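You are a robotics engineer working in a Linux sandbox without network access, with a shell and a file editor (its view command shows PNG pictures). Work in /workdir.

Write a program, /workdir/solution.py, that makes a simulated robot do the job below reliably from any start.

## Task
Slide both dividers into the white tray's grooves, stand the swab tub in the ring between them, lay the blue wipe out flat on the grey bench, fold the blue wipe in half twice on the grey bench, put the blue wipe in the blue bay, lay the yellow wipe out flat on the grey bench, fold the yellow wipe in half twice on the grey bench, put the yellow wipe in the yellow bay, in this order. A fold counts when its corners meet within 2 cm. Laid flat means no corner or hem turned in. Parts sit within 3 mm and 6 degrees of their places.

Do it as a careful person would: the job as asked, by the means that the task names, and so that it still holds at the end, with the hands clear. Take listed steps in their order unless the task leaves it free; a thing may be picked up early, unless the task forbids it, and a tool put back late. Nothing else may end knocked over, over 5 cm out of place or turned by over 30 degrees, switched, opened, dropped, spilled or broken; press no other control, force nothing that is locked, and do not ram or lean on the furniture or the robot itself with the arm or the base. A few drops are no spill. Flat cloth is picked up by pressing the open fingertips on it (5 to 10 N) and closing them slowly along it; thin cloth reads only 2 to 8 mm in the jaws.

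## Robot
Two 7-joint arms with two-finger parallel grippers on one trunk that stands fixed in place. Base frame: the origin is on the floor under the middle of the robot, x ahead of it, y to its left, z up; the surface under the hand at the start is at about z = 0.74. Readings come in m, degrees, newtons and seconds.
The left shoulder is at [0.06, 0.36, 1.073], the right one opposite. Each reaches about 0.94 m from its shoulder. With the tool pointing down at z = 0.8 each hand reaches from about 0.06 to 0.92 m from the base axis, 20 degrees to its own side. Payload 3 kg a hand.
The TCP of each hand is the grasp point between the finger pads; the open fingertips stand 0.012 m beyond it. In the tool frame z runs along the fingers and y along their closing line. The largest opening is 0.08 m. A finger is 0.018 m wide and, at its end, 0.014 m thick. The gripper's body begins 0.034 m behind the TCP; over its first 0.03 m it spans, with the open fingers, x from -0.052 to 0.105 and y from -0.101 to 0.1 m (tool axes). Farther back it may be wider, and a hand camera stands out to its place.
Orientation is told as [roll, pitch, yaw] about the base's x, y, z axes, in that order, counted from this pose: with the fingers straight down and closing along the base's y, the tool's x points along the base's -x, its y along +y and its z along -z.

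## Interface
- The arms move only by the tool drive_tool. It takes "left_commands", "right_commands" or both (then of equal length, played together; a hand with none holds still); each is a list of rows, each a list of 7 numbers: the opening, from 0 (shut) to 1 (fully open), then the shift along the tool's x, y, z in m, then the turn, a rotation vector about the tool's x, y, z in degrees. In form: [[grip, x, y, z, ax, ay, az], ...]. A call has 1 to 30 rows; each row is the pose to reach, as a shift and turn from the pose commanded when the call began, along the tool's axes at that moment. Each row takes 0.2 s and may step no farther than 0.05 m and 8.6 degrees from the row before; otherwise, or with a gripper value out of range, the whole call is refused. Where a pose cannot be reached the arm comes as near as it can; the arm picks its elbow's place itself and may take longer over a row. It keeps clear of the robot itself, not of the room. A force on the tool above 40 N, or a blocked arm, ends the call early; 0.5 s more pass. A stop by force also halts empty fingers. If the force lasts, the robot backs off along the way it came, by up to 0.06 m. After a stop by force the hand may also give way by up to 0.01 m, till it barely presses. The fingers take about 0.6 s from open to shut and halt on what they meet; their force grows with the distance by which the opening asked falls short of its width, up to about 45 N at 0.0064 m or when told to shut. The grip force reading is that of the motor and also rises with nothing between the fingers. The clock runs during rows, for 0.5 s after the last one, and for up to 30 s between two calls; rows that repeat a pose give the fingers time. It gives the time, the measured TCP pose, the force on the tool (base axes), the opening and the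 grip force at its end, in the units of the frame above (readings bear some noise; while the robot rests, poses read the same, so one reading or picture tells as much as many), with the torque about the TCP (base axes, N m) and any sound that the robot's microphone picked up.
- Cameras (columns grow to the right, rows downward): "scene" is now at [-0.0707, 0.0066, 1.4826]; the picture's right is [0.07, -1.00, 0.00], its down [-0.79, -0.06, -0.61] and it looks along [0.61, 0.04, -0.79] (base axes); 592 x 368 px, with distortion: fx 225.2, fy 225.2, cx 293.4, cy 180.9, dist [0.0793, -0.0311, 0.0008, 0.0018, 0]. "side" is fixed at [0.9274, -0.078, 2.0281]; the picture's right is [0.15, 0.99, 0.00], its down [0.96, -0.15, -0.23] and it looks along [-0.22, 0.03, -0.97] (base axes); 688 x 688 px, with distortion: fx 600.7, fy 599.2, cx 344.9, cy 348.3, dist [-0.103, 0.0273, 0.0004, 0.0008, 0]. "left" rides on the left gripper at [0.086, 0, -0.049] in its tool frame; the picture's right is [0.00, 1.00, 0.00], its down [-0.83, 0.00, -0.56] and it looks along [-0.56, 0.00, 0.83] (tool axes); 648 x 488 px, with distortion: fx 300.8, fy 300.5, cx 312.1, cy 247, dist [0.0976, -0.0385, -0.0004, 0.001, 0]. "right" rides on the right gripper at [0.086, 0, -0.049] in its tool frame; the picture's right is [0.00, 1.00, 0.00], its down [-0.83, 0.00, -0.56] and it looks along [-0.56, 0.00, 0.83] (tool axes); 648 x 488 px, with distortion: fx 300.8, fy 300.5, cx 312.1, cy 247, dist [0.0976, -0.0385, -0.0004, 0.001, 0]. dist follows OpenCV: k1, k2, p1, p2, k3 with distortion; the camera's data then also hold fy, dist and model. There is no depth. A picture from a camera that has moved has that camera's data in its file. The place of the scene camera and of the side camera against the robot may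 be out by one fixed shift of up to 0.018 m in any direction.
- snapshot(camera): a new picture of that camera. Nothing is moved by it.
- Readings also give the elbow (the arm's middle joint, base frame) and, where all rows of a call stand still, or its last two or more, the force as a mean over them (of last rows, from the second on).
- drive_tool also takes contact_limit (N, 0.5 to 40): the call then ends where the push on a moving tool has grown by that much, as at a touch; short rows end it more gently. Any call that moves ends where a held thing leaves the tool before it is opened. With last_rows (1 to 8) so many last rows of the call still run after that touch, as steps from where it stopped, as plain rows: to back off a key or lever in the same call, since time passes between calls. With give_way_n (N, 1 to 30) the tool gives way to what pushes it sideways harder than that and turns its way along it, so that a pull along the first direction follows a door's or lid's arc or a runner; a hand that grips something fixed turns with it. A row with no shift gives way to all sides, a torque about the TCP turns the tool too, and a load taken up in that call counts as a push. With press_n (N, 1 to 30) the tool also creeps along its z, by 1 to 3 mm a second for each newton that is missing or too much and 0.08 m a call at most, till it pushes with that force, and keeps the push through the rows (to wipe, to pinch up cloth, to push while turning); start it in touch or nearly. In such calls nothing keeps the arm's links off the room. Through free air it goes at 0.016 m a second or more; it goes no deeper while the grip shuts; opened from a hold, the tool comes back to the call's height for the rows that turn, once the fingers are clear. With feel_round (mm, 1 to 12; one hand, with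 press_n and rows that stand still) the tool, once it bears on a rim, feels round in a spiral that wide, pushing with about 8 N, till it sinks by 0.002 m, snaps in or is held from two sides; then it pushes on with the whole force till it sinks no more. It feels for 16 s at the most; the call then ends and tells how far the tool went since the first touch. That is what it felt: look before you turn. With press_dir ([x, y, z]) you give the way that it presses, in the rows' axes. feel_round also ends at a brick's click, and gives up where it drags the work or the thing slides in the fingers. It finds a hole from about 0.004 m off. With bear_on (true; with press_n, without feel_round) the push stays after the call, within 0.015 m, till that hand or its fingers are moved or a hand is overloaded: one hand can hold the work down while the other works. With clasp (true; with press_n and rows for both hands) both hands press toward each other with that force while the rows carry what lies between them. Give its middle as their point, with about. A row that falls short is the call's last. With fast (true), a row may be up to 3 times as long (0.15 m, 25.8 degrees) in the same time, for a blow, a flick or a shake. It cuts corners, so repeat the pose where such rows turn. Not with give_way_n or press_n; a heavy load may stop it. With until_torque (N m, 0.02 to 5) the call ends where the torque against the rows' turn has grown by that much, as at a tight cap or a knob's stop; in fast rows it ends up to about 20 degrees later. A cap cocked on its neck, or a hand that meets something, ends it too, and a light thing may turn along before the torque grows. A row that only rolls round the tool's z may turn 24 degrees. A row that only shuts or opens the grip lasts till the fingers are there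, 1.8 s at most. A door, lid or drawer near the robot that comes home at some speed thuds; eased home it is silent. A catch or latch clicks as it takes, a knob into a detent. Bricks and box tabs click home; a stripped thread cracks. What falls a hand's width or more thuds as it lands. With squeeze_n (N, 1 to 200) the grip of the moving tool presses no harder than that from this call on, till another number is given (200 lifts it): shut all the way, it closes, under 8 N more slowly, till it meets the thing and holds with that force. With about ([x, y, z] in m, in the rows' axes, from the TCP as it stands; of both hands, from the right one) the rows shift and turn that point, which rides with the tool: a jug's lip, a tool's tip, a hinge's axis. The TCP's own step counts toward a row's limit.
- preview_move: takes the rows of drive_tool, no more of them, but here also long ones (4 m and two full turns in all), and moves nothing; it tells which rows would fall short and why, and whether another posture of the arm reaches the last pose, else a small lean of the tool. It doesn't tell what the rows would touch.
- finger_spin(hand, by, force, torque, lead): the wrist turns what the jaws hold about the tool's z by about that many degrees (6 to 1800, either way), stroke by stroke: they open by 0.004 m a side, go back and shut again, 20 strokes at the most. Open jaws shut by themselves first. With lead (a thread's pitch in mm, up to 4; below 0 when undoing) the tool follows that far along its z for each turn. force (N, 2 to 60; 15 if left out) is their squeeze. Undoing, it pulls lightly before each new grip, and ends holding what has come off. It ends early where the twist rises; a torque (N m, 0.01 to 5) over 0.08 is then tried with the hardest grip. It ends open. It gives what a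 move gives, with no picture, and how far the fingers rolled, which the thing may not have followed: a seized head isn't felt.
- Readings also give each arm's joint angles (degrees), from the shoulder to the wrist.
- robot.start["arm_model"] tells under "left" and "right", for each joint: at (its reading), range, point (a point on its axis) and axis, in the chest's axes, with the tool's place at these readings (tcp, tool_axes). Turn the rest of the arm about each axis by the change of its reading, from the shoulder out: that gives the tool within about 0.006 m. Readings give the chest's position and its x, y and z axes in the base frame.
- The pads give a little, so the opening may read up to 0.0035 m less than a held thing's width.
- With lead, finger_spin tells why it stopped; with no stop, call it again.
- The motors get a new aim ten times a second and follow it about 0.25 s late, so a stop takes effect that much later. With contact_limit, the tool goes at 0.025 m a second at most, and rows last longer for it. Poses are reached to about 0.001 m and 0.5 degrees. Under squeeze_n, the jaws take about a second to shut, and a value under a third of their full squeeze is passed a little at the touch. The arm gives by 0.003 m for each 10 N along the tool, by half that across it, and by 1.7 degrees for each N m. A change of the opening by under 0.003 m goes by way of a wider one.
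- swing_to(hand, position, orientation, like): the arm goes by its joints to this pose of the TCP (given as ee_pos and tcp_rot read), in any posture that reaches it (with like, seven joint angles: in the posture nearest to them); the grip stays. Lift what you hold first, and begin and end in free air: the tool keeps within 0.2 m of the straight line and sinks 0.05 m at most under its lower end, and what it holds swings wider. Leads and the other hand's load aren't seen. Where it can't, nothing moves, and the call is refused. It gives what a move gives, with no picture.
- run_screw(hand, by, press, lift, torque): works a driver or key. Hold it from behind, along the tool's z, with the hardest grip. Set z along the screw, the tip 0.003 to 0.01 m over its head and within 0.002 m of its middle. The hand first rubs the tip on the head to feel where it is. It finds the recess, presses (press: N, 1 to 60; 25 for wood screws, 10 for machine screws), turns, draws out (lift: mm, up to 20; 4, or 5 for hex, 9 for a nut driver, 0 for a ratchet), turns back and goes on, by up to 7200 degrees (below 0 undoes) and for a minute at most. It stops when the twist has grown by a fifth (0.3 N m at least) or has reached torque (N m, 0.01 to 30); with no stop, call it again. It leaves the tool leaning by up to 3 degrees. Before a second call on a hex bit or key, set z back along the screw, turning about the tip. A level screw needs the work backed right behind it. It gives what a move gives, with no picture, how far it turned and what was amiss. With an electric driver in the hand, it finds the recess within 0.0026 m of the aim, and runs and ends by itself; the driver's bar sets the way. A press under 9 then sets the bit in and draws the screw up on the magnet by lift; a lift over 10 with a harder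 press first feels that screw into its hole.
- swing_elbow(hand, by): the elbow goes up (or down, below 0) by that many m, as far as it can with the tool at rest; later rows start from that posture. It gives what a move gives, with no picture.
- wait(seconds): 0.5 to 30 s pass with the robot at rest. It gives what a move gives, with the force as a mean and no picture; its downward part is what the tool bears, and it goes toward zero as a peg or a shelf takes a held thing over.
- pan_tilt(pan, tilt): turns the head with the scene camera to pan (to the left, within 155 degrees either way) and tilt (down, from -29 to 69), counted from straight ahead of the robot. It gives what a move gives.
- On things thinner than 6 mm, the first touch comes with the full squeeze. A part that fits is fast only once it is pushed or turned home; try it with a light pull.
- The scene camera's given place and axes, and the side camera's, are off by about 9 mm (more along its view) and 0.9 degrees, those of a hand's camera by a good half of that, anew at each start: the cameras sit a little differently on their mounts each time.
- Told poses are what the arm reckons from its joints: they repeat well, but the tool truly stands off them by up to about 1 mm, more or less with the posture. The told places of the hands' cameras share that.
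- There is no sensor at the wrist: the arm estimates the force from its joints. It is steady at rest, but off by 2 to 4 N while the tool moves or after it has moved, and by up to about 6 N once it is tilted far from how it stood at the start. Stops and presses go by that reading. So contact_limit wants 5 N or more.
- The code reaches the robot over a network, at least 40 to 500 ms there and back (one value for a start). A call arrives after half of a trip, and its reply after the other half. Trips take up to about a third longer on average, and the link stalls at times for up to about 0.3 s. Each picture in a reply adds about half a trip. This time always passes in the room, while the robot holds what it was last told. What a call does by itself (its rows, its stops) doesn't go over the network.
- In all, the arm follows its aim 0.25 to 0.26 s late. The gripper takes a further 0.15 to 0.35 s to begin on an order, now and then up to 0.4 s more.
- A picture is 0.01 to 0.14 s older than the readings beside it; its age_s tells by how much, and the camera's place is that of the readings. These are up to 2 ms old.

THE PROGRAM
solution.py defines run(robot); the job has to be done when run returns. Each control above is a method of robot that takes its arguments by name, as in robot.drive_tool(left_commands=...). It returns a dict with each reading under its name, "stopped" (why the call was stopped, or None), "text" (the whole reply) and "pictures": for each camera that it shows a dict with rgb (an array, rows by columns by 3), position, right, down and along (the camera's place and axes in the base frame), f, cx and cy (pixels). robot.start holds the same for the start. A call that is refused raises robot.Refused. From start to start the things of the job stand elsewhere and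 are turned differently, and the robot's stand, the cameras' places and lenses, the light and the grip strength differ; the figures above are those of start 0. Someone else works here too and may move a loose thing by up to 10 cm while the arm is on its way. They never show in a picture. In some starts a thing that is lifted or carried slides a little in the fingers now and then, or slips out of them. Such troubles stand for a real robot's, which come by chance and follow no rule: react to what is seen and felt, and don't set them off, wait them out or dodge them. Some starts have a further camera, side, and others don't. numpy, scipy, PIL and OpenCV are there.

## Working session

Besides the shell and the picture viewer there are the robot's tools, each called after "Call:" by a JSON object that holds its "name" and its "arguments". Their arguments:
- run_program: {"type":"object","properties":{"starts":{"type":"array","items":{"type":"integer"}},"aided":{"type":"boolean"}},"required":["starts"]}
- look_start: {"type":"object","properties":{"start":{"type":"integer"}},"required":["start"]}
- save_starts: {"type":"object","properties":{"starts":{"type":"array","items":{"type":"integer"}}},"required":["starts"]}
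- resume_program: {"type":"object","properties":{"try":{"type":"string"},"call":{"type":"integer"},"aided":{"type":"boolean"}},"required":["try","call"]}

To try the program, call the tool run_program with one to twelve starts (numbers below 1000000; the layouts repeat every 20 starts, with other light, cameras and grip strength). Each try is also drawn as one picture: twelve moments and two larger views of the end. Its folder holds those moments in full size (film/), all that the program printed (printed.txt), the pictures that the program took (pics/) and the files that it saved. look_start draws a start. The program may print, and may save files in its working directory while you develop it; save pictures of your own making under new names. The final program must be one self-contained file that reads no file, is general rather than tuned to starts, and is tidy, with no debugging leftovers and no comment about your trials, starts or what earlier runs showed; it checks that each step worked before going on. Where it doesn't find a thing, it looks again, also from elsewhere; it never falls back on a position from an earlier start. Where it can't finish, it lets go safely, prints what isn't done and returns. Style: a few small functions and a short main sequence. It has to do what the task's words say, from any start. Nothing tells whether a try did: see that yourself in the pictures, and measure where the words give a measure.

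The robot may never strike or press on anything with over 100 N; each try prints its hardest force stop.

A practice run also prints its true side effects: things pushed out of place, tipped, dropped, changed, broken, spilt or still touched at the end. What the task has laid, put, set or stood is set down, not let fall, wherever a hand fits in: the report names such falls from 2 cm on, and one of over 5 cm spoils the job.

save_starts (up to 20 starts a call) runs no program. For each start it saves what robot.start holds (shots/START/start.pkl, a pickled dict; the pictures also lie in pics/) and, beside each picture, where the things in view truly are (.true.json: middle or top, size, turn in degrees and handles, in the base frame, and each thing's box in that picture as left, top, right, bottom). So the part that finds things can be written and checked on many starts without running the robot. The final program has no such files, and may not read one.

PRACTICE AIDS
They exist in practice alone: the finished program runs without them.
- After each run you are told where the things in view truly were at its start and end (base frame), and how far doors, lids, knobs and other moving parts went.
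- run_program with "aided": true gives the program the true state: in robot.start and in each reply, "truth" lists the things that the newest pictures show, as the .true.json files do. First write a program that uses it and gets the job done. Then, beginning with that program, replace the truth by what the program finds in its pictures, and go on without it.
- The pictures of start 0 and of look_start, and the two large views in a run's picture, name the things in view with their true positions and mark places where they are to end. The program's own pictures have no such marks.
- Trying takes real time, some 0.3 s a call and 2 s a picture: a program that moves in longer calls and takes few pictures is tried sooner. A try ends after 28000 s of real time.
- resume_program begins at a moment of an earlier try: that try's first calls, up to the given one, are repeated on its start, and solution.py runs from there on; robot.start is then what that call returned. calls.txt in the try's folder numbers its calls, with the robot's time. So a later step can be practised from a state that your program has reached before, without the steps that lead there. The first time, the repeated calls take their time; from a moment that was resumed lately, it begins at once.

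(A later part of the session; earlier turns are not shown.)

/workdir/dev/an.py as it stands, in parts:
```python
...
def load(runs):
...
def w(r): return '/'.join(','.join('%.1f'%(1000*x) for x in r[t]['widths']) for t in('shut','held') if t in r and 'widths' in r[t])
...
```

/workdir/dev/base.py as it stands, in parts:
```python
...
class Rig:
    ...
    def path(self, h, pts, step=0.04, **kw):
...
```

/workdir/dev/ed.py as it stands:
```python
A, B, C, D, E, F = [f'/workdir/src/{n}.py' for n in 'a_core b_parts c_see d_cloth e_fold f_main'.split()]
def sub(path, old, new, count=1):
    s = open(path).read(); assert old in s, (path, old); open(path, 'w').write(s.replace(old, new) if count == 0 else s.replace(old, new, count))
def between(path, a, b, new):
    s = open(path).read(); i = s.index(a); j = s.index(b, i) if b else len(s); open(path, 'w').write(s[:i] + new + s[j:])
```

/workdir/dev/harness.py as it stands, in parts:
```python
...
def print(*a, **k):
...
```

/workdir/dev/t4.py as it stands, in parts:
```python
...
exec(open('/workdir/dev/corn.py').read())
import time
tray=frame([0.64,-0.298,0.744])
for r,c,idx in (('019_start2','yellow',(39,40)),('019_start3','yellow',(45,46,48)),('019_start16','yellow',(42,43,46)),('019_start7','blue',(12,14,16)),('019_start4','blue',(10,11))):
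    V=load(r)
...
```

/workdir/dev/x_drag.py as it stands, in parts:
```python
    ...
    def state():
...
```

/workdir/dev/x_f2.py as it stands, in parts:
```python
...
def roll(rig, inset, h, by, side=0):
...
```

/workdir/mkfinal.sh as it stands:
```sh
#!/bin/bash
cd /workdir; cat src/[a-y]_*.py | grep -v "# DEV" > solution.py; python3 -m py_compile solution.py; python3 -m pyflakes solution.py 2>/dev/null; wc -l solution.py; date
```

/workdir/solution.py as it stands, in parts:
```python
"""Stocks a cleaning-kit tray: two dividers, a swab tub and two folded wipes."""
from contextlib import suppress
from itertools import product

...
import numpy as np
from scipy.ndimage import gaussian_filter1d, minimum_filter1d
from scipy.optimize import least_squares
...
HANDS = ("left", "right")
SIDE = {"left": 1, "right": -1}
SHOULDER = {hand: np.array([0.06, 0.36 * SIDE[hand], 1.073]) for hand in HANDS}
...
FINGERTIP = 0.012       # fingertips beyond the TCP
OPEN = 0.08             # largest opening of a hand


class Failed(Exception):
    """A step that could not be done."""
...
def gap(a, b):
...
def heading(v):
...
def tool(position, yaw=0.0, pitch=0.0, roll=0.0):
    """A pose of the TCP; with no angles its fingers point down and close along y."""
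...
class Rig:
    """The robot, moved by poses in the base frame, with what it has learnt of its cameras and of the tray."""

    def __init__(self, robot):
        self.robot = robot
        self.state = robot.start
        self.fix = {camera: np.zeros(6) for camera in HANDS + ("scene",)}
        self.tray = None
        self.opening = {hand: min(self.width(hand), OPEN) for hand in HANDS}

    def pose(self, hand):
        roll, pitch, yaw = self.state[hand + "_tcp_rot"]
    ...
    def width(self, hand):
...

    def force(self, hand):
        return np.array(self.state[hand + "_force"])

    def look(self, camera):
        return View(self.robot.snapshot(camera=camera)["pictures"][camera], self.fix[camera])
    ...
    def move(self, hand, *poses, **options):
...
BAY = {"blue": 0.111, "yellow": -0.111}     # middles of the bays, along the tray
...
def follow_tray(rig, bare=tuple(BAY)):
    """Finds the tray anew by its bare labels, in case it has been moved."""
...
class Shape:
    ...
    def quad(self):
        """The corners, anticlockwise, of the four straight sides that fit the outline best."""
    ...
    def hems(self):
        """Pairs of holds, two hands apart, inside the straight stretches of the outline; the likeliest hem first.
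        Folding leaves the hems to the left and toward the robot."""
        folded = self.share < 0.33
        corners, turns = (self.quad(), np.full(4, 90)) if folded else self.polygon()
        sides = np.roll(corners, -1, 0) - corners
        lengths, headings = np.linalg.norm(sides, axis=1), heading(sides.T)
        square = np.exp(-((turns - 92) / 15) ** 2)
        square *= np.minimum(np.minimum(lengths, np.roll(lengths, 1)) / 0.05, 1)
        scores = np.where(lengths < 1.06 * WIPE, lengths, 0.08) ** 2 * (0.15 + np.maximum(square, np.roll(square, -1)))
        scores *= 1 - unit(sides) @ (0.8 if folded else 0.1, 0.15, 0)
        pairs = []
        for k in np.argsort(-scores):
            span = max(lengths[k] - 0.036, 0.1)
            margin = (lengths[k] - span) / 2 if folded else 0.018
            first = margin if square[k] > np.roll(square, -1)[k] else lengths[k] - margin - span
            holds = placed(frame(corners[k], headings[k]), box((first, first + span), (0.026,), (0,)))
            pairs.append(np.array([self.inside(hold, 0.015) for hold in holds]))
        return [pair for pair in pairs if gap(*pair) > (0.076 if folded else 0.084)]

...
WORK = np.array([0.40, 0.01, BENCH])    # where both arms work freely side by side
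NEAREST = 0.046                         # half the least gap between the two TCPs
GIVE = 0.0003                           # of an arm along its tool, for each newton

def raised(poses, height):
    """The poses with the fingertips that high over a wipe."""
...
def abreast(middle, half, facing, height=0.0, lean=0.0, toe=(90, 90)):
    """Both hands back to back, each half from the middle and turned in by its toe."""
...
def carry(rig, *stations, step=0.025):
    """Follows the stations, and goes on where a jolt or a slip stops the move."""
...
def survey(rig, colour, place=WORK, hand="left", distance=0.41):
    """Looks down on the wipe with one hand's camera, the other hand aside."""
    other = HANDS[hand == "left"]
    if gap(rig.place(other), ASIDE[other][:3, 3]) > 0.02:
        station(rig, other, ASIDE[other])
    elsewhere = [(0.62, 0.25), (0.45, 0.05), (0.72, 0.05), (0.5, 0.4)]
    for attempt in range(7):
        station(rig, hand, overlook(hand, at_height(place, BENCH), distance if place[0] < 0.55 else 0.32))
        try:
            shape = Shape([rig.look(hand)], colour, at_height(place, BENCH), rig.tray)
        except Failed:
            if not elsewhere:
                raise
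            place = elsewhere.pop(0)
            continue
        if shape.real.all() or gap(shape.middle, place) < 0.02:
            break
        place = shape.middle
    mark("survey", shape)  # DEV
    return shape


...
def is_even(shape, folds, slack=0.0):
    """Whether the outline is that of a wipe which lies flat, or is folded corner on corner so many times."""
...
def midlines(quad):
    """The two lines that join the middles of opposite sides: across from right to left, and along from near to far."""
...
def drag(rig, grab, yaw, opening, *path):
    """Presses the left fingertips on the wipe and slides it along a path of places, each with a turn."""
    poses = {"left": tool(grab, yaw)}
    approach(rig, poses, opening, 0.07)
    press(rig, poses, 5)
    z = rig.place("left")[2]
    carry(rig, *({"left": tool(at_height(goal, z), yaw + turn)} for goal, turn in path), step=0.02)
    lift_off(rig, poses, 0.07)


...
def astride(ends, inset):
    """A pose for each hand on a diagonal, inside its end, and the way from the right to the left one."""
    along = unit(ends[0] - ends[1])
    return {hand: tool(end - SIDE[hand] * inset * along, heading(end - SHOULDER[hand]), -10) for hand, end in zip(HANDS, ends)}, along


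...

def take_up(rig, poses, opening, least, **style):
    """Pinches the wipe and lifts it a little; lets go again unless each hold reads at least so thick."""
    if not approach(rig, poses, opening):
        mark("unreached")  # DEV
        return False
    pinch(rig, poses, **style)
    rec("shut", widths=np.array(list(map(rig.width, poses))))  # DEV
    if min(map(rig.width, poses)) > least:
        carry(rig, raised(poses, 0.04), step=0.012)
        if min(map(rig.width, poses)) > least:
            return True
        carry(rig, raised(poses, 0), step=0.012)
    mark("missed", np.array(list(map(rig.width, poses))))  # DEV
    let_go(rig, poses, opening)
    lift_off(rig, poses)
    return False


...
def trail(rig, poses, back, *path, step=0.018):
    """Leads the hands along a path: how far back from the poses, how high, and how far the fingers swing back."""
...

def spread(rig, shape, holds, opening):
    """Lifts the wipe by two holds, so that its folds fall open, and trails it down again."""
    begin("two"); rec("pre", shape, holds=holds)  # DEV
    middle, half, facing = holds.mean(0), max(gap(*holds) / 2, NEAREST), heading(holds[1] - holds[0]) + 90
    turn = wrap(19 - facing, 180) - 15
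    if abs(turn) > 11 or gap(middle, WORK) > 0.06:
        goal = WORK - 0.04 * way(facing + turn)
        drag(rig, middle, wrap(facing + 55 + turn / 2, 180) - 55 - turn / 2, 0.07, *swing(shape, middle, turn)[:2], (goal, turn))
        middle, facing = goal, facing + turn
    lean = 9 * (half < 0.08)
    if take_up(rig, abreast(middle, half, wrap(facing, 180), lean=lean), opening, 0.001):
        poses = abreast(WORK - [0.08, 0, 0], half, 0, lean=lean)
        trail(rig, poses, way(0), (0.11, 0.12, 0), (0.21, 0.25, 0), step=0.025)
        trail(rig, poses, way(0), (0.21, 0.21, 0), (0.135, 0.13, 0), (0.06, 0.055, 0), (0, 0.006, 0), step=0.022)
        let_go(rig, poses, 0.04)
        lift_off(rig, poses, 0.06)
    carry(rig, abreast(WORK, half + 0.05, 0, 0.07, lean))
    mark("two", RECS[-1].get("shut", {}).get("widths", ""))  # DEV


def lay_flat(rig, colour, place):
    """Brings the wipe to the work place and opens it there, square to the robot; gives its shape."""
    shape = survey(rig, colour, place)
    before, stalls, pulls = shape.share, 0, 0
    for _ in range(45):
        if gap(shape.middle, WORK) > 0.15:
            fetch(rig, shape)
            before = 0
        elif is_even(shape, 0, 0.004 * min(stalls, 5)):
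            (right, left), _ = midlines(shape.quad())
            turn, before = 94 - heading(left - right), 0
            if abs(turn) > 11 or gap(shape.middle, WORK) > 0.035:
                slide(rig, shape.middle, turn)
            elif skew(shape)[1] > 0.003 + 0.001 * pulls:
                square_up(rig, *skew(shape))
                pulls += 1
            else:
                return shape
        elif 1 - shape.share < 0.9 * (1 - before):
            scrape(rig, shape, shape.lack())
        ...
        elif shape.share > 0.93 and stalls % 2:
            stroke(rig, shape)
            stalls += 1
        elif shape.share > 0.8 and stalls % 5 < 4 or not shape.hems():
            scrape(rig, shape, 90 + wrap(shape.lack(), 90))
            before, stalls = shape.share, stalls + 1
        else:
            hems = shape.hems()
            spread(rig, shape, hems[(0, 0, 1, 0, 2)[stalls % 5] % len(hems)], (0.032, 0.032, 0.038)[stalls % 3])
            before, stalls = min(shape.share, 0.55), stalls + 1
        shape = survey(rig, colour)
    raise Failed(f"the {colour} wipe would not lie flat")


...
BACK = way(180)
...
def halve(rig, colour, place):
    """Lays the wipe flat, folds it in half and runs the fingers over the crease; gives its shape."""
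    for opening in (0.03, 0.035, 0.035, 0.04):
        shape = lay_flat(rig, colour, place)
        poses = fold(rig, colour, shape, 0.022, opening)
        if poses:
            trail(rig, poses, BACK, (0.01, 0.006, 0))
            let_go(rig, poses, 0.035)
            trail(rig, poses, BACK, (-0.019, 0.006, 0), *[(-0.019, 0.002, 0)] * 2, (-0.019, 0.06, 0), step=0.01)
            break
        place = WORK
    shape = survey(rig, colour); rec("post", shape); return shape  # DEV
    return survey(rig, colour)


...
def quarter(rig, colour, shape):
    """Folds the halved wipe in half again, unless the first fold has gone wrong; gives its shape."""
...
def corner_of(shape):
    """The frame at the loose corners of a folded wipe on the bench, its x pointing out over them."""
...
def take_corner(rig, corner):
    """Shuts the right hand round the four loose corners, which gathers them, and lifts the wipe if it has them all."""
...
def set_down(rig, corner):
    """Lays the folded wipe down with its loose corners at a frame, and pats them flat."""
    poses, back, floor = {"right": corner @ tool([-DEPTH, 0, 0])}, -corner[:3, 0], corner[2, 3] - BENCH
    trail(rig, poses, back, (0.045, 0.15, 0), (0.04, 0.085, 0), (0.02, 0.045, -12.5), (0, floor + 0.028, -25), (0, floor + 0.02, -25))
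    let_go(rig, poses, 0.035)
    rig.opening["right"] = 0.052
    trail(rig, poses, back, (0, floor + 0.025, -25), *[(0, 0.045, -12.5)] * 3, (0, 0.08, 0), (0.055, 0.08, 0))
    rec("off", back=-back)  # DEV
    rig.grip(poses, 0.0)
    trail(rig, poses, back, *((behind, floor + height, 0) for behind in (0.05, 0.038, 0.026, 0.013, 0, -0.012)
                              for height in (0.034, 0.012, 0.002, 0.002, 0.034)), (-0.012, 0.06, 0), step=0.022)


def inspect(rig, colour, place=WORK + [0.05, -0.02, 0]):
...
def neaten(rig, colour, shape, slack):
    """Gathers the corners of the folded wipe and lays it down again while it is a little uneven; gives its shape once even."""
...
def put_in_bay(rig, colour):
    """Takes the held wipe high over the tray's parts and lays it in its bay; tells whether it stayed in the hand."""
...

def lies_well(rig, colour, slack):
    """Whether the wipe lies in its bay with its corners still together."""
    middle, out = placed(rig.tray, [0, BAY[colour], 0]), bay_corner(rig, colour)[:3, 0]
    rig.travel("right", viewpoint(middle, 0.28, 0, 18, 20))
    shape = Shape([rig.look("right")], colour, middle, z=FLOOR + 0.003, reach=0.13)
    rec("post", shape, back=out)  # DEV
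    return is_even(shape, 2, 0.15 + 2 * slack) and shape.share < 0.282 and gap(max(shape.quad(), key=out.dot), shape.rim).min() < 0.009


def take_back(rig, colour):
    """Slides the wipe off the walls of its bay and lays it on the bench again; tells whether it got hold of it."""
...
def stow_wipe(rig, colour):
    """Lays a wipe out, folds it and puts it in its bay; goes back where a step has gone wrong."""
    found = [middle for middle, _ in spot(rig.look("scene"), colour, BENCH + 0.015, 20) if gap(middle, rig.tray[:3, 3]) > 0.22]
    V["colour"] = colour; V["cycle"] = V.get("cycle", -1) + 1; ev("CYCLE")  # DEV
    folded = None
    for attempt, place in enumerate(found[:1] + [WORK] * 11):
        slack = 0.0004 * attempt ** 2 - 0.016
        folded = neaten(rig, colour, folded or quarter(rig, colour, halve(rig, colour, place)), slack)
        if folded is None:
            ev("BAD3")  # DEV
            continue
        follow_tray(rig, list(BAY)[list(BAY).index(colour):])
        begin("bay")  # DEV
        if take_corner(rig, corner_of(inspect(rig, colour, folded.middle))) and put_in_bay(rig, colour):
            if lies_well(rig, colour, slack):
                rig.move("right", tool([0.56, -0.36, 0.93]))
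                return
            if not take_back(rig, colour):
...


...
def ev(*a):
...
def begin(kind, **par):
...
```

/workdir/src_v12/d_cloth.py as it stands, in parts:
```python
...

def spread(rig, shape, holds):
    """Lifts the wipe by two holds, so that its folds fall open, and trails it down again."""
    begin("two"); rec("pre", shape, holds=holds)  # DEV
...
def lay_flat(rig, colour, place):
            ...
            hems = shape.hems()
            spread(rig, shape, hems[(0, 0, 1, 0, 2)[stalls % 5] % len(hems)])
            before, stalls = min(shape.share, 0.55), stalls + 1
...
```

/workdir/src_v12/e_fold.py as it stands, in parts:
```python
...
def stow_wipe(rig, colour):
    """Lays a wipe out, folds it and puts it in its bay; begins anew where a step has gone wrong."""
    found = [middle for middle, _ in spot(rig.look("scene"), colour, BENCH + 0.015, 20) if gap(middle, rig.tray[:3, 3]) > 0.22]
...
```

View /workdir/v/a.png

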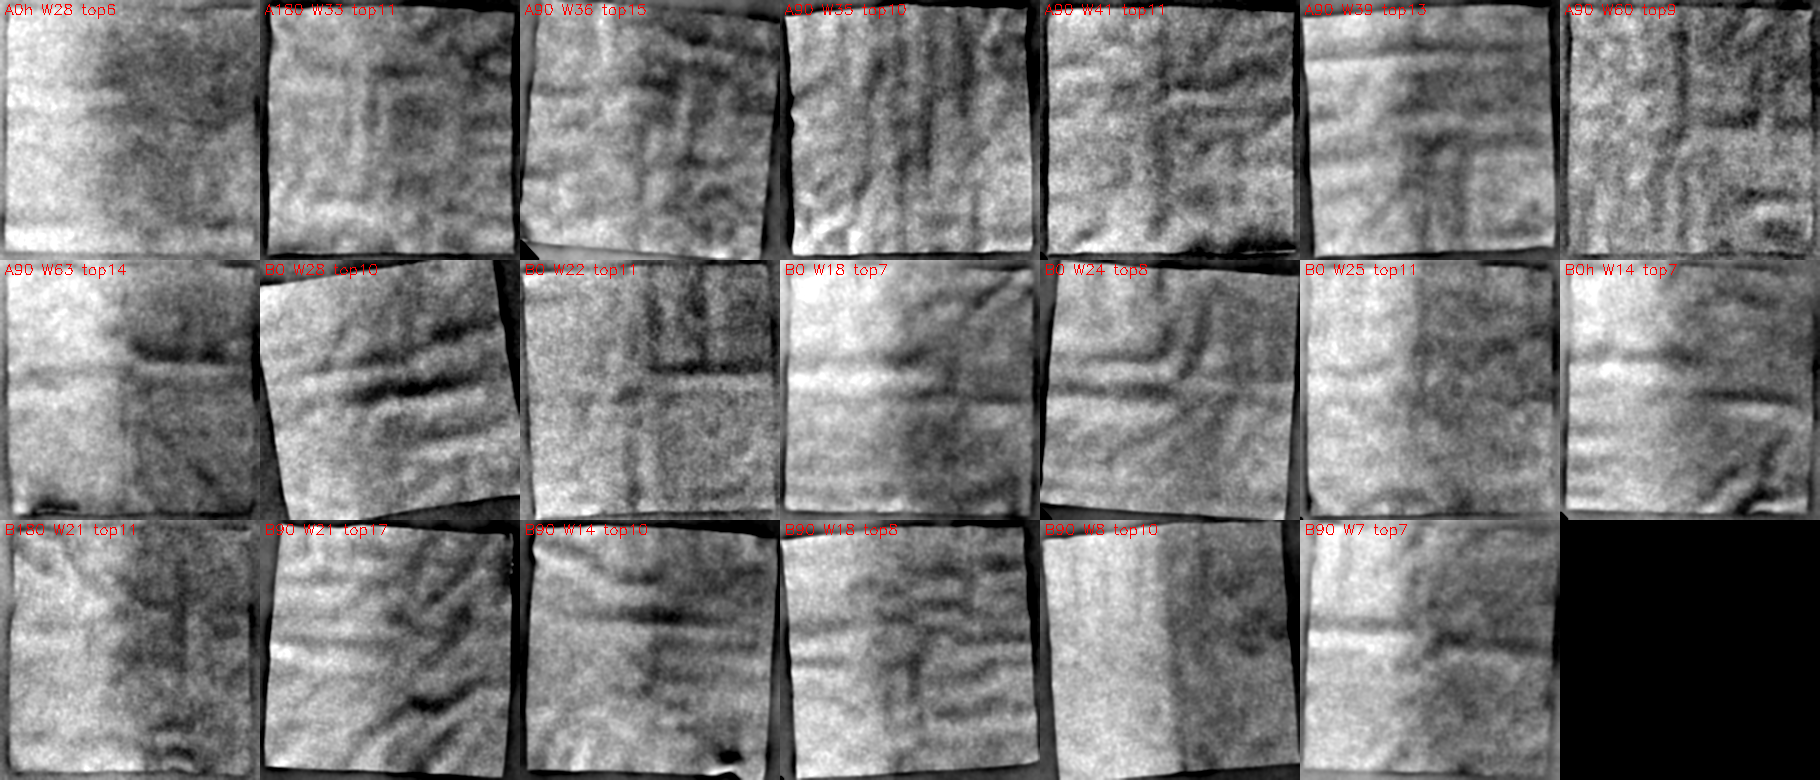

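```bash
cd /workdir/dev; cat > t46.py <<'E'
import sys; sys.argv=['x','59']
from t44 import *
wrap=lambda a,p:(a+p/2)%p-p/2
for key,W,r in sorted(OUT,key=lambda o:o[0]):
    d=r['dir']; run=int(d.split('/')[-1][:3])
    R=pickle.load(open(d+'/recs.pkl','rb')); two=[x for x in R if x['kind']=='two']
    t0=max(x['t'] for x in R if x['kind']=='F1' and x['t']<r['t'] and 'post' in x)
    t=0;k=0;s=[];tot=0;fl=0
    for l in open(d+'/events.txt'):
        a=l.split()
        if 'see#' in l: t=float(a[1][1:]); sh=a[3]
        if a[0]=='two': k+=1
        if not t0<t<r['t']: continue
        if a[0]=='slide': tot+=int(a[1]); s.append('l'+a[1])
        if a[0]=='scrape': x=wrap(180-int(a[1]),360); tot+=x; s.append(f'{sh[2:]}c{x:.0f}')
        if a[0]=='two' and two:
            h=two[k-1]['pre']['holds']; f=np.degrees(np.arctan2(*(h[1]-h[0])[1::-1]))+90
            x=wrap(19-f,180)-15 if run>=74 else wrap(4-f,180); far=abs(wrap(f+x,360))>90; fl+=far; tot+=x-4
            s.append(f"{sh[2:]}T{x:.0f}{'F' if far else 'n'}({w(two[k-1])})")
    print(key[0],f'W{W*1000:.0f}',d[-12:],'pred','AB'[fl%2],int(wrap(tot,180)),'|',*s)
E
python3 t46.py; python3 flp.py 074 200:7:17 210:8:18 207:8:18 208:9:19 203:6:16
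```

```text
A0h W28 073_start153 pred A 0 | 52T3n(2.3,2.3) 93c1
A180 W33 061_start161 pred B 3 | l-87 22T-2n(3.9,6.2) 32c89 32T5n(5.0,3.6) 32T-8F(2.5,2.0) 36T-8n(4.5,3.4) 35T-64F(9.0,2.5) 26T-78F(2.8,3.1) 29T82n(2.5,4.5) 55c-67 76c-100 80c90
A90 W36 061_start160 pred A -39 | l-86 28T-88F(4.6,2.8) 31T2n(2.8,2.1) 30T8F(2.4,2.4) 26T-33F(2.8,2.4) 26T-2n(2.8,3.2) 34c82 40T-76n(2.1,1.8) 44T12F(1.8,3.2) 39T-10n(2.4,3.5) 46c172 54c96 72c94 96c91 97c91
A90 W35 061_start166 pred B -58 | l-86 20T12n(4.0,3.6) 33c-88 34T81n(4.0,2.3) 29T77F(2.1,5.1) 36T18F(1.5,2.5) 31T-51F(2.5,2.5) 40c80 75c0 77T4n(2.3,2.7) 82c6 96c-87
A90 W41 061_start167 pred B 81 | l-86 20T-18n(1.9,2.6) 37c-173 42T76n(1.6,1.6) 33T-64F(1.9,2.2) 54c-79 84c-101 90c-102 88c87 l11 95c2
A90 W39 061_start170 pred A -79 | l-86 23T7n(0.0,2.0) 26T-2n(1.7,2.0) 36c103 53c92 61c179 62T11F(2.7,2.0) 39T-7F(2.4,2.0) 53c-1 91c0 97c-180
A90 W60 074_start203 pred A 85 | l-86 28T-87F(2.6,3.2) 32T-10F(3.0,2.2) 27T8n(2.8,2.2) 43c171 82c102
A90 W63 074_start211 pred A 48 | l-85 27T-81F(4.1,2.4) 43c-50 61c-12 63T-90F(2.4,2.4) 76c14
B0 W28 061_start163 pred B -42 | l-86 23T14n(4.9,2.0) 26T-1n(4.1,3.8) 27T74n(2.9,2.3) 27T5n(2.6,2.3) 27T-90F(4.1,1.7) 32T-21n(2.9,2.9) 47c74 50T8n(2.3,2.3) 52T10n(2.9,2.0) 50T-4n(2.6,3.2) 60c17 64T-80n(2.9,2.3) 63c81 98c-89 98c-92 99c88 99c-90
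B0 W22 061_start171 pred A 12 | l-85 28T5F(2.3,2.9) 37c-86 38T1F(2.3,2.6) 64c93 88c-88
B0 W18 074_start201 pred B 4 | l-87 26T-79F(2.2,2.2) 53c-90 88c84
B0 W24 074_start206 pred B -13 | l-85 27T-83F(2.2,2.2) 49c-88 77c-106 87c173
B0 W25 074_start209 pred B -5 | l-85 27T-85F(2.0,1.9) 50c-95 82c83
B0h W14 072_start186 pred B 0 | l-91 42T-88F(2.2,1.9) 77c3
B180 W21 061_start165 pred B 10 | l-86 24T0F(1.9,0.0) 25T-74n(2.5,3.1) 38c156 41T19F(2.2,2.2) 41T20F(1.9,2.2) 60c-175 73c166
B90 W21 061_start162 pred A -27 | l-86 24T8n(0.0,10.3) 25T9n(5.7,10.3) 25T13n(1.8,3.9) 37c94 43T-86F(3.0,1.8) 41T6F(2.3,2.3) 42T-54n(3.9,2.3) 54c79 70c15
B90 W14 061_start168 pred B -13 | l-87 24T11n(4.6,2.7) 24T-8n(8.9,4.3) 24T23F(2.4,2.4) 36c-28 73c88
B90 W18 061_start169 pred B -77 | l-85 17T3F(2.2,2.2) 49c91 81c-82
B90 W8 074_start204 pred B -81 | l-87 26T-81F(2.2,2.2) 65c0 79c-89
B90 W7 074_start205 pred B 79 | l-86 26T-84F(2.4,2.0) 56c-91 86c-102 94c87
```

View /workdir/v/a.png

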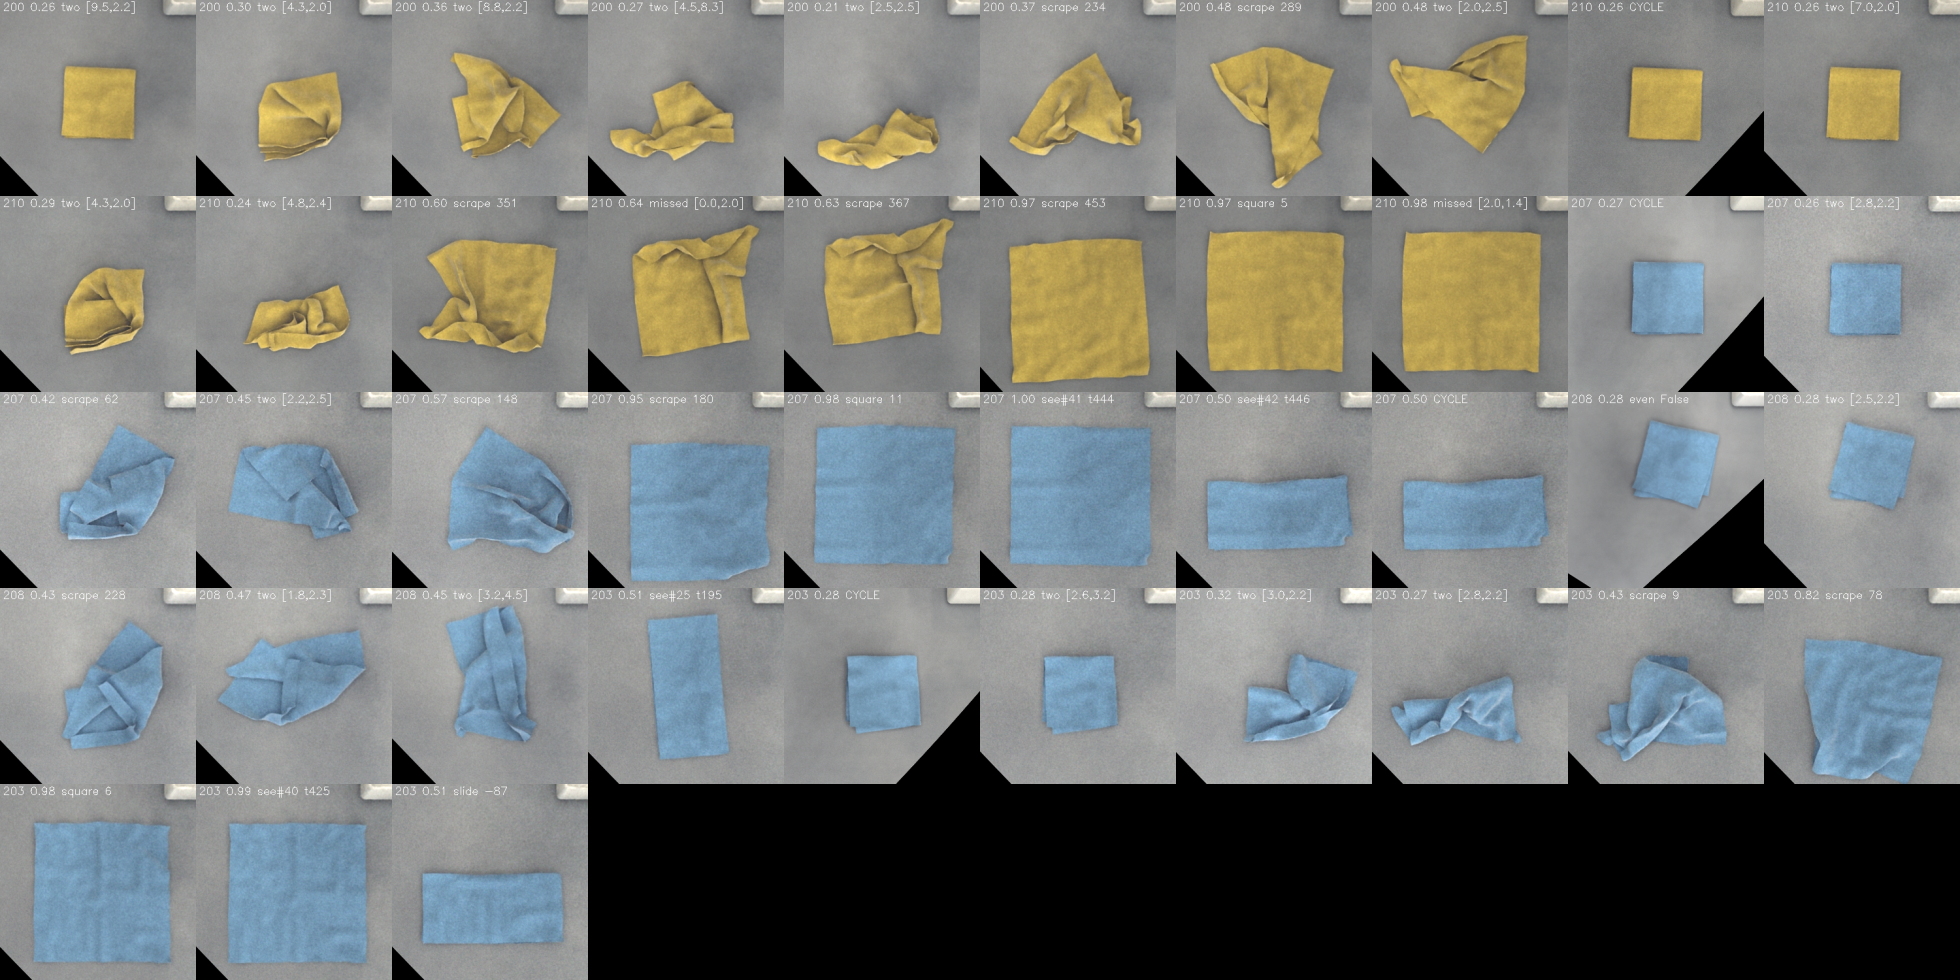

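```bash
cd /workdir; cp -r src src_v13; cd dev; PYTHONPATH=. python3 - <<'E'
from ed import *
sub(A,'from contextlib import suppress\n','import time\nfrom contextlib import suppress\n')
sub(A,'''OPEN = 0.08             # largest opening of a hand
''','''OPEN = 0.08             # largest opening of a hand
PATIENCE = 9000         # seconds of real time after which the job is given up
''')
sub(A,'''with what it has learnt of its cameras and of the tray."""''','''with what it has learnt of its cameras and of its work."""''')
sub(A,'''        self.tray = None
''','''        self.tray = None
        self.creased, self.flipped, self.turned = False, False, 0.0     # the wipe in work, since it was last halved
        self.deadline = time.time() + PATIENCE
''')
sub(C,'''            span = max(lengths[k] - 0.036, 0.1)
            margin = (lengths[k] - span) / 2 if folded else 0.018
            first = margin if square[k] > np.roll(square, -1)[k] else lengths[k] - margin - span
''','''            span, margin = (0.092, 0.015) if folded else (max(lengths[k] - 0.036, 0.1), 0.018)
            first = margin if square[k] > np.roll(square, -1)[k] else lengths[k] - margin - span
''')
sub(D,'''    other = HANDS[hand == "left"]
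    if gap(rig.place(other)''','''    if time.time() > rig.deadline:
        raise Failed("the time is up")
    other = HANDS[hand == "left"]
    if gap(rig.place(other)''')
sub(D,'''for goal, turn in path), step=0.02)
''','''for goal, turn in path), step=0.02)
    rig.turned += path[-1][1]
''')
sub(D,'''def take_up(rig, poses, opening, least, **style):
    """Pinches the wipe and lifts it a little; lets go again unless each hold reads at least so thick."""''','''def take_up(rig, poses, opening, least, most=OPEN, **style):
    """Pinches the wipe and lifts it a little; lets go again if a hold reads too thin or too thick."""''')
sub(D,'''    if min(map(rig.width, poses)) > least:
        carry(rig, raised(poses, 0.04)''','''    if all(least < rig.width(hand) < most for hand in poses):
        carry(rig, raised(poses, 0.04)''')
sub(D,'def spread(rig, shape, holds, opening):\n    """Lifts the wipe by two holds, so','def spread(rig, shape, holds):\n    """Lifts the wipe\'s top layer by two holds, so')
sub(D,'''    if take_up(rig, abreast(middle, half, wrap(facing, 180), lean=lean), opening, 0.001):
''','''    poses = abreast(middle, half, wrap(facing, 180), lean=lean)
    if any(take_up(rig, poses, opening, 0.001, most, force=force)
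           for opening, force, most in ((0.031, 8, ONE_LAYER), (0.027, 6, ONE_LAYER), (0.034, 8, OPEN))):
        rig.flipped ^= abs(wrap(facing)) > 90
''')
sub(D,'''GIVE = 0.0003 ''','''ONE_LAYER = 0.00255                     # the most that a pinch of a single layer reads
GIVE = 0.0003 ''')
sub(D,'% len(hems)], (0.032, 0.032, 0.038)[stalls % 3])','% len(hems)])')
sub(D,'''def lay_flat(rig, colour, place):
    """Brings the wipe to the work place and opens it there, square to the robot; gives its shape."""
''','''def squaring_turn(rig, shape):
    """The least turn that sets the flat wipe square to the robot, with an earlier first crease running away from it."""
    (right, left), _ = midlines(shape.quad())
    turn = 94 - heading(left - right)
    if rig.creased and abs(wrap(rig.turned + turn, 180)) < 45:
        turn -= np.copysign(90, turn)
    rig.turned = 90 - turn
    return turn


def lay_flat(rig, colour, place):
    """Brings the wipe to the work place and opens it there, square to the robot; gives its shape.
    One that has been folded before is turned over, so that its creases help the new folds."""
''')
sub(D,'''            (right, left), _ = midlines(shape.quad())
            turn, before = 94 - heading(left - right), 0
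            if abs(turn) > 11''','''            turn, before = squaring_turn(rig, shape), 0
            if rig.creased and not rig.flipped:
                spread(rig, shape, max(shape.hems(), key=lambda holds: holds[:, 0].sum()))
            elif abs(turn) > 11''')
sub(E,'''        if poses:
            trail(rig, poses, BACK, (0.01, 0.006, 0))''','''        if poses:
            rig.creased, rig.flipped, rig.turned = True, False, 0.0
            trail(rig, poses, BACK, (0.01, 0.006, 0))''')
sub(E,'def lies_well(rig, colour, slack):','def lies_well(rig, colour):')
sub(E,'is_even(shape, 2, 0.15 + 2 * slack) and','is_even(shape, 2, 0.175) and')
between(E,'    folded = None\n',None,'''    rig.creased = False
    for attempt, place in enumerate(found[:1] + [WORK] * 11):
        folded = neaten(rig, colour, quarter(rig, colour, halve(rig, colour, place)), 0.0005 * attempt ** 2 - 0.012)
        if folded is None:
            ev("BAD3")  # DEV
            continue
        follow_tray(rig, list(BAY)[list(BAY).index(colour):])
        begin("bay")  # DEV
        if take_corner(rig, corner_of(inspect(rig, colour, folded.middle))) and put_in_bay(rig, colour):
            if lies_well(rig, colour):
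                rig.move("right", tool([0.56, -0.36, 0.93]))
                return
            if not take_back(rig, colour):
                break
    raise Failed(f"the {colour} wipe would not stay folded corner on corner")
''')
sub(E,'goes back where a step has gone wrong','begins anew where a step has gone wrong')
E
cd ..; ./mkfinal.sh; cat > dev/lint.py <<'E'
import ast,builtins,symtable,sys
src=open('/workdir/solution.py').read(); t=ast.parse(src)
top=symtable.symtable(src,'s','exec'); defined={s.get_name() for s in top.get_symbols() if s.is_assigned() or s.is_imported() or s.is_namespace()}
used=set()
def walk(tb):
    for s in tb.get_symbols():
        if s.is_referenced() and (s.is_global() or tb is top):
            used.add(s.get_name())
            if s.get_name() not in defined and not hasattr(builtins,s.get_name()): print('undefined',s.get_name(),'in',tb.get_name())
        if tb is not top and tb.get_type()=='function' and s.is_local() and not s.is_referenced() and s.get_name()!='_' and not any(s.get_name() in c.get_identifiers() for c in tb.get_children()): print('unused local',s.get_name(),'in',tb.get_name())
    for c in tb.get_children(): walk(c)
walk(top); print('unused',defined-used)
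attrs={n.attr for n in ast.walk(t) if isinstance(n,ast.Attribute)}
print('unused methods',[f.name for c in t.body if isinstance(c,ast.ClassDef) for f in c.body if isinstance(f,ast.FunctionDef) and f.name not in attrs])
print('long',[i+1 for i,l in enumerate(src.split('\n')) if len(l)>130])
E
python3 dev/lint.py | grep -v "local \.0"; grep -n "print(\|DEV\|truth\|\"side\"" solution.py; sed -n '/^def spread/,/^def corner_of/p' solution.py
```

```text
1233 solution.py
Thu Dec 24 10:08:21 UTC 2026
unused local least in blobs
unused local labels in blobs
unused local first in follow
unused local rise in gather
unused local pose in gather
unused local clear in travel
unused local z in spot
unused local tray in label_edges
unused local x in residuals
unused local x in lambda
unused local colour in fit_things
unused local tray in divider_in_rest
unused local rest in divider_in_rest
unused local run in __init__
unused local turn in quad
unused local height in raised
unused local half in abreast
unused local lean in abreast
unused local pair in abreast
unused local force in press
unused local attempt in survey
unused local shape in swing
unused local grab in swing
unused local inset in astride
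unused local by in apart
unused local behind in genexpr
unused local tilt in genexpr
unused {'run', 'minimum_filter1d'}
unused methods ['__init__', '__init__', 'force', '__init__']
long [873, 1123]
1232:        print(f"Stopped: {problem}. Not done: {'; '.join(name for name, _ in steps)}.")
def spread(rig, shape, holds):
    """Lifts the wipe's top layer by two holds, so that its folds fall open, and trails it down again."""
    middle, half, facing = holds.mean(0), max(gap(*holds) / 2, NEAREST), heading(holds[1] - holds[0]) + 90
    turn = wrap(19 - facing, 180) - 15
    if abs(turn) > 11 or gap(middle, WORK) > 0.06:
        goal = WORK - 0.04 * way(facing + turn)
        drag(rig, middle, wrap(facing + 55 + turn / 2, 180) - 55 - turn / 2, 0.07, *swing(shape, middle, turn)[:2], (goal, turn))
        middle, facing = goal, facing + turn
    lean = 9 * (half < 0.08)
    poses = abreast(middle, half, wrap(facing, 180), lean=lean)
    if any(take_up(rig, poses, opening, 0.001, most, force=force)
           for opening, force, most in ((0.031, 8, ONE_LAYER), (0.027, 6, ONE_LAYER), (0.034, 8, OPEN))):
        rig.flipped ^= abs(wrap(facing)) > 90
        poses = abreast(WORK - [0.08, 0, 0], half, 0, lean=lean)
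        trail(rig, poses, way(0), (0.11, 0.12, 0), (0.21, 0.25, 0), step=0.025)
        trail(rig, poses, way(0), (0.21, 0.21, 0), (0.135, 0.13, 0), (0.06, 0.055, 0), (0, 0.006, 0), step=0.022)
        let_go(rig, poses, 0.04)
        lift_off(rig, poses, 0.06)
    carry(rig, abreast(WORK, half + 0.05, 0, 0.07, lean))


def squaring_turn(rig, shape):
    """The least turn that sets the flat wipe square to the robot, with an earlier first crease running away from it."""
    (right, left), _ = midlines(shape.quad())
    turn = 94 - heading(left - right)
    if rig.creased and abs(wrap(rig.turned + turn, 180)) < 45:
        turn -= np.copysign(90, turn)
    rig.turned = 90 - turn
    return turn


def lay_flat(rig, colour, place):
    """Brings the wipe to the work place and opens it there, square to the robot; gives its shape.
    One that has been folded before is turned over, so that its creases help the new folds."""
    shape = survey(rig, colour, place)
    before, stalls, pulls = shape.share, 0, 0
    for _ in range(45):
        if gap(shape.middle, WORK) > 0.15:
            fetch(rig, shape)
            before = 0
        elif is_even(shape, 0, 0.004 * min(stalls, 5)):
            turn, before = squaring_turn(rig, shape), 0
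            if rig.creased and not rig.flipped:
                spread(rig, shape, max(shape.hems(), key=lambda holds: holds[:, 0].sum()))
            elif abs(turn) > 11 or gap(shape.middle, WORK) > 0.035:
                slide(rig, shape.middle, turn)
            elif skew(shape)[1] > 0.003 + 0.001 * pulls:
                square_up(rig, *skew(shape))
                pulls += 1
            else:
                return shape
        elif 1 - shape.share < 0.9 * (1 - before):
            scrape(rig, shape, shape.lack())
            before = shape.share
        elif shape.share > 0.93 and stalls % 2:
            stroke(rig, shape)
            stalls += 1
        elif shape.share > 0.8 and stalls % 5 < 4 or not shape.hems():
            scrape(rig, shape, 90 + wrap(shape.lack(), 90))
            before, stalls = shape.share, stalls + 1
        else:
            hems = shape.hems()
            spread(rig, shape, hems[(0, 0, 1, 0, 2)[stalls % 5] % len(hems)])
            before, stalls = min(shape.share, 0.55), stalls + 1
        shape = survey(rig, colour)
    raise Failed(f"the {colour} wipe would not lie flat")


# ---------------------------------------------------------------- folding and stowing a wipe

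BACK = way(180)
CORNER = 135                                # heading of the loose corners of a wipe that has been folded twice
DEPTH = 0.026                               # how far behind those corners the hand holds it
BENCH_CORNER = frame(WORK + [0, 0.035, 0], CORNER)
ELBOW_IN = (35, 25, -35, 110, 15, 50, 0)    # joint angles that keep the right arm away from the fence


def crease(shape, inset):
    """Middle, half length and facing of the line across the wipe on which the hands take it."""
    (right, left), _ = midlines(shape.quad())
    return (left + right) / 2, max(gap(left, right) / 2 - inset, NEAREST), heading(left - right) - 90


def sight(rig, colour, shape, opening, lean):
    """Brings both hands over the wipe and sees it anew from both sides; gives nothing if it has been moved."""
    middle, _, facing = crease(shape, 0)
    approach(rig, abreast(middle, 0.083, facing, lean=lean), opening, 0.125)
    seen = Shape([rig.look(hand) for hand in HANDS], colour, middle, rig.tray, reach=0.17)
    return seen if gap(seen.quad()[:, None], shape.quad()).min(1).max() < 0.015 else None


def fold(rig, colour, shape, inset, opening, lean=0, **style):
    """Lifts the wipe by its middle line, so that it hangs in half, draws it back up over the bench's edge and
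    lowers it; gives the poses over which the hands then hold it, or nothing if they did not get hold of it."""
    shape = sight(rig, colour, shape, opening, lean)
    if shape is None:
        return None
    middle, half, facing = crease(shape, inset)
    if not take_up(rig, abreast(middle, half, facing, lean=lean), opening, 0.00175, **style):
        carry(rig, abreast(WORK, 0.1, 0, 0.06, lean))
        return None
    poses = abreast(WORK + [0.08 - 0.65 * half, 0, 0], half, 0, lean=lean)
    over = poses["left"][0, 3] - EDGE + 0.02
    trail(rig, poses, BACK, (0.05, 0.125, 0))
    trail(rig, poses, BACK, (0.07, 0.135, 25), (0.13, 0.135, 50), (over, 0.13, 50), (over, 0.083, 50), step=0.025)
    trail(rig, poses, BACK, (over - 0.055, 0.07, 50), (0.13, 0.052, 48), (0.06, 0.045, 44), (0.04, 0.034, 37), (0.02, 0.018, 25))
    return poses


def halve(rig, colour, place):
    """Lays the wipe flat, folds it in half and runs the fingers over the crease; gives its shape."""
    for opening in (0.03, 0.035, 0.035, 0.04):
        shape = lay_flat(rig, colour, place)
        poses = fold(rig, colour, shape, 0.022, opening)
        if poses:
            rig.creased, rig.flipped, rig.turned = True, False, 0.0
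            trail(rig, poses, BACK, (0.01, 0.006, 0))
            let_go(rig, poses, 0.035)
            trail(rig, poses, BACK, (-0.019, 0.006, 0), *[(-0.019, 0.002, 0)] * 2, (-0.019, 0.06, 0), step=0.01)
            break
        place = WORK
    return survey(rig, colour)


def turn_lengthwise(rig, colour, shape):
    """Turns the halved wipe till its loose edges are to the left; gives its shape, if it is still even."""
    for _ in range(4):
        if not is_even(shape, 1, 0.02):
            break
        across, _ = sorted(midlines(shape.quad()), key=lambda line: gap(*line))
        facing = wrap(heading(across[1] - across[0]) - 120, 180) + 30
        if -8 < facing < 15 and gap(shape.middle, WORK) < 0.04:
            return shape
        slide(rig, across.mean(0), 4 - facing)
        shape = survey(rig, colour)
    return None


def quarter(rig, colour, shape):
    """Folds the halved wipe in half again, unless the first fold has gone wrong; gives its shape."""
    for _ in range(3):
        shape = turn_lengthwise(rig, colour, shape)
        if shape is None:
            break
        poses = fold(rig, colour, shape, 0.012, 0.07, 9, force=6, rise=0.007)
        if poses:
            let_go(rig, poses, 0.035)
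            trail(rig, poses, BACK, (-0.015, 0.018, 25), (-0.02, 0.04, 0), (0, 0.06, 0), step=0.01)
            carry(rig, abreast(WORK, 0.1, 0, 0.06, 9))
            return inspect(rig, colour, WORK)
        shape = survey(rig, colour)
    return survey(rig, colour)


def corner_of(shape):
```

```bash
cd /workdir/dev; PYTHONPATH=. python3 - <<'E'
from ed import *
sub(A,'gaussian_filter1d, minimum_filter1d','gaussian_filter1d')
sub(A,'''    def force(self, hand):
        return np.array(self.state[hand + "_force"])

''','')
sub(D,'''    return {hand: tool(end - SIDE[hand] * inset * along, heading(end - SHOULDER[hand]), -10) for hand, end in zip(HANDS, ends)}, along''','''    return {hand: tool(end - SIDE[hand] * inset * along, heading(end - SHOULDER[hand]), -10)
            for hand, end in zip(HANDS, ends)}, along''')
sub(E,'''(0.02, 0.045, -12.5), (0, floor + 0.028, -25)''','''(0.02, 0.045, -12.5),
          (0, floor + 0.028, -25)''')
E
cd ..; ./mkfinal.sh; python3 dev/lint.py | grep -v "unused local"; grep -n "\.force(" solution.py; cp solution.py final_v1.py; cp -r src src_v14; df -h /workdir | tail -1
```

```text
1232 solution.py
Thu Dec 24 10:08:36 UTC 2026
unused {'run'}
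unused methods ['__init__', '__init__', '__init__']
long []
/dev/vda        252G   14G   68G  17% /
```

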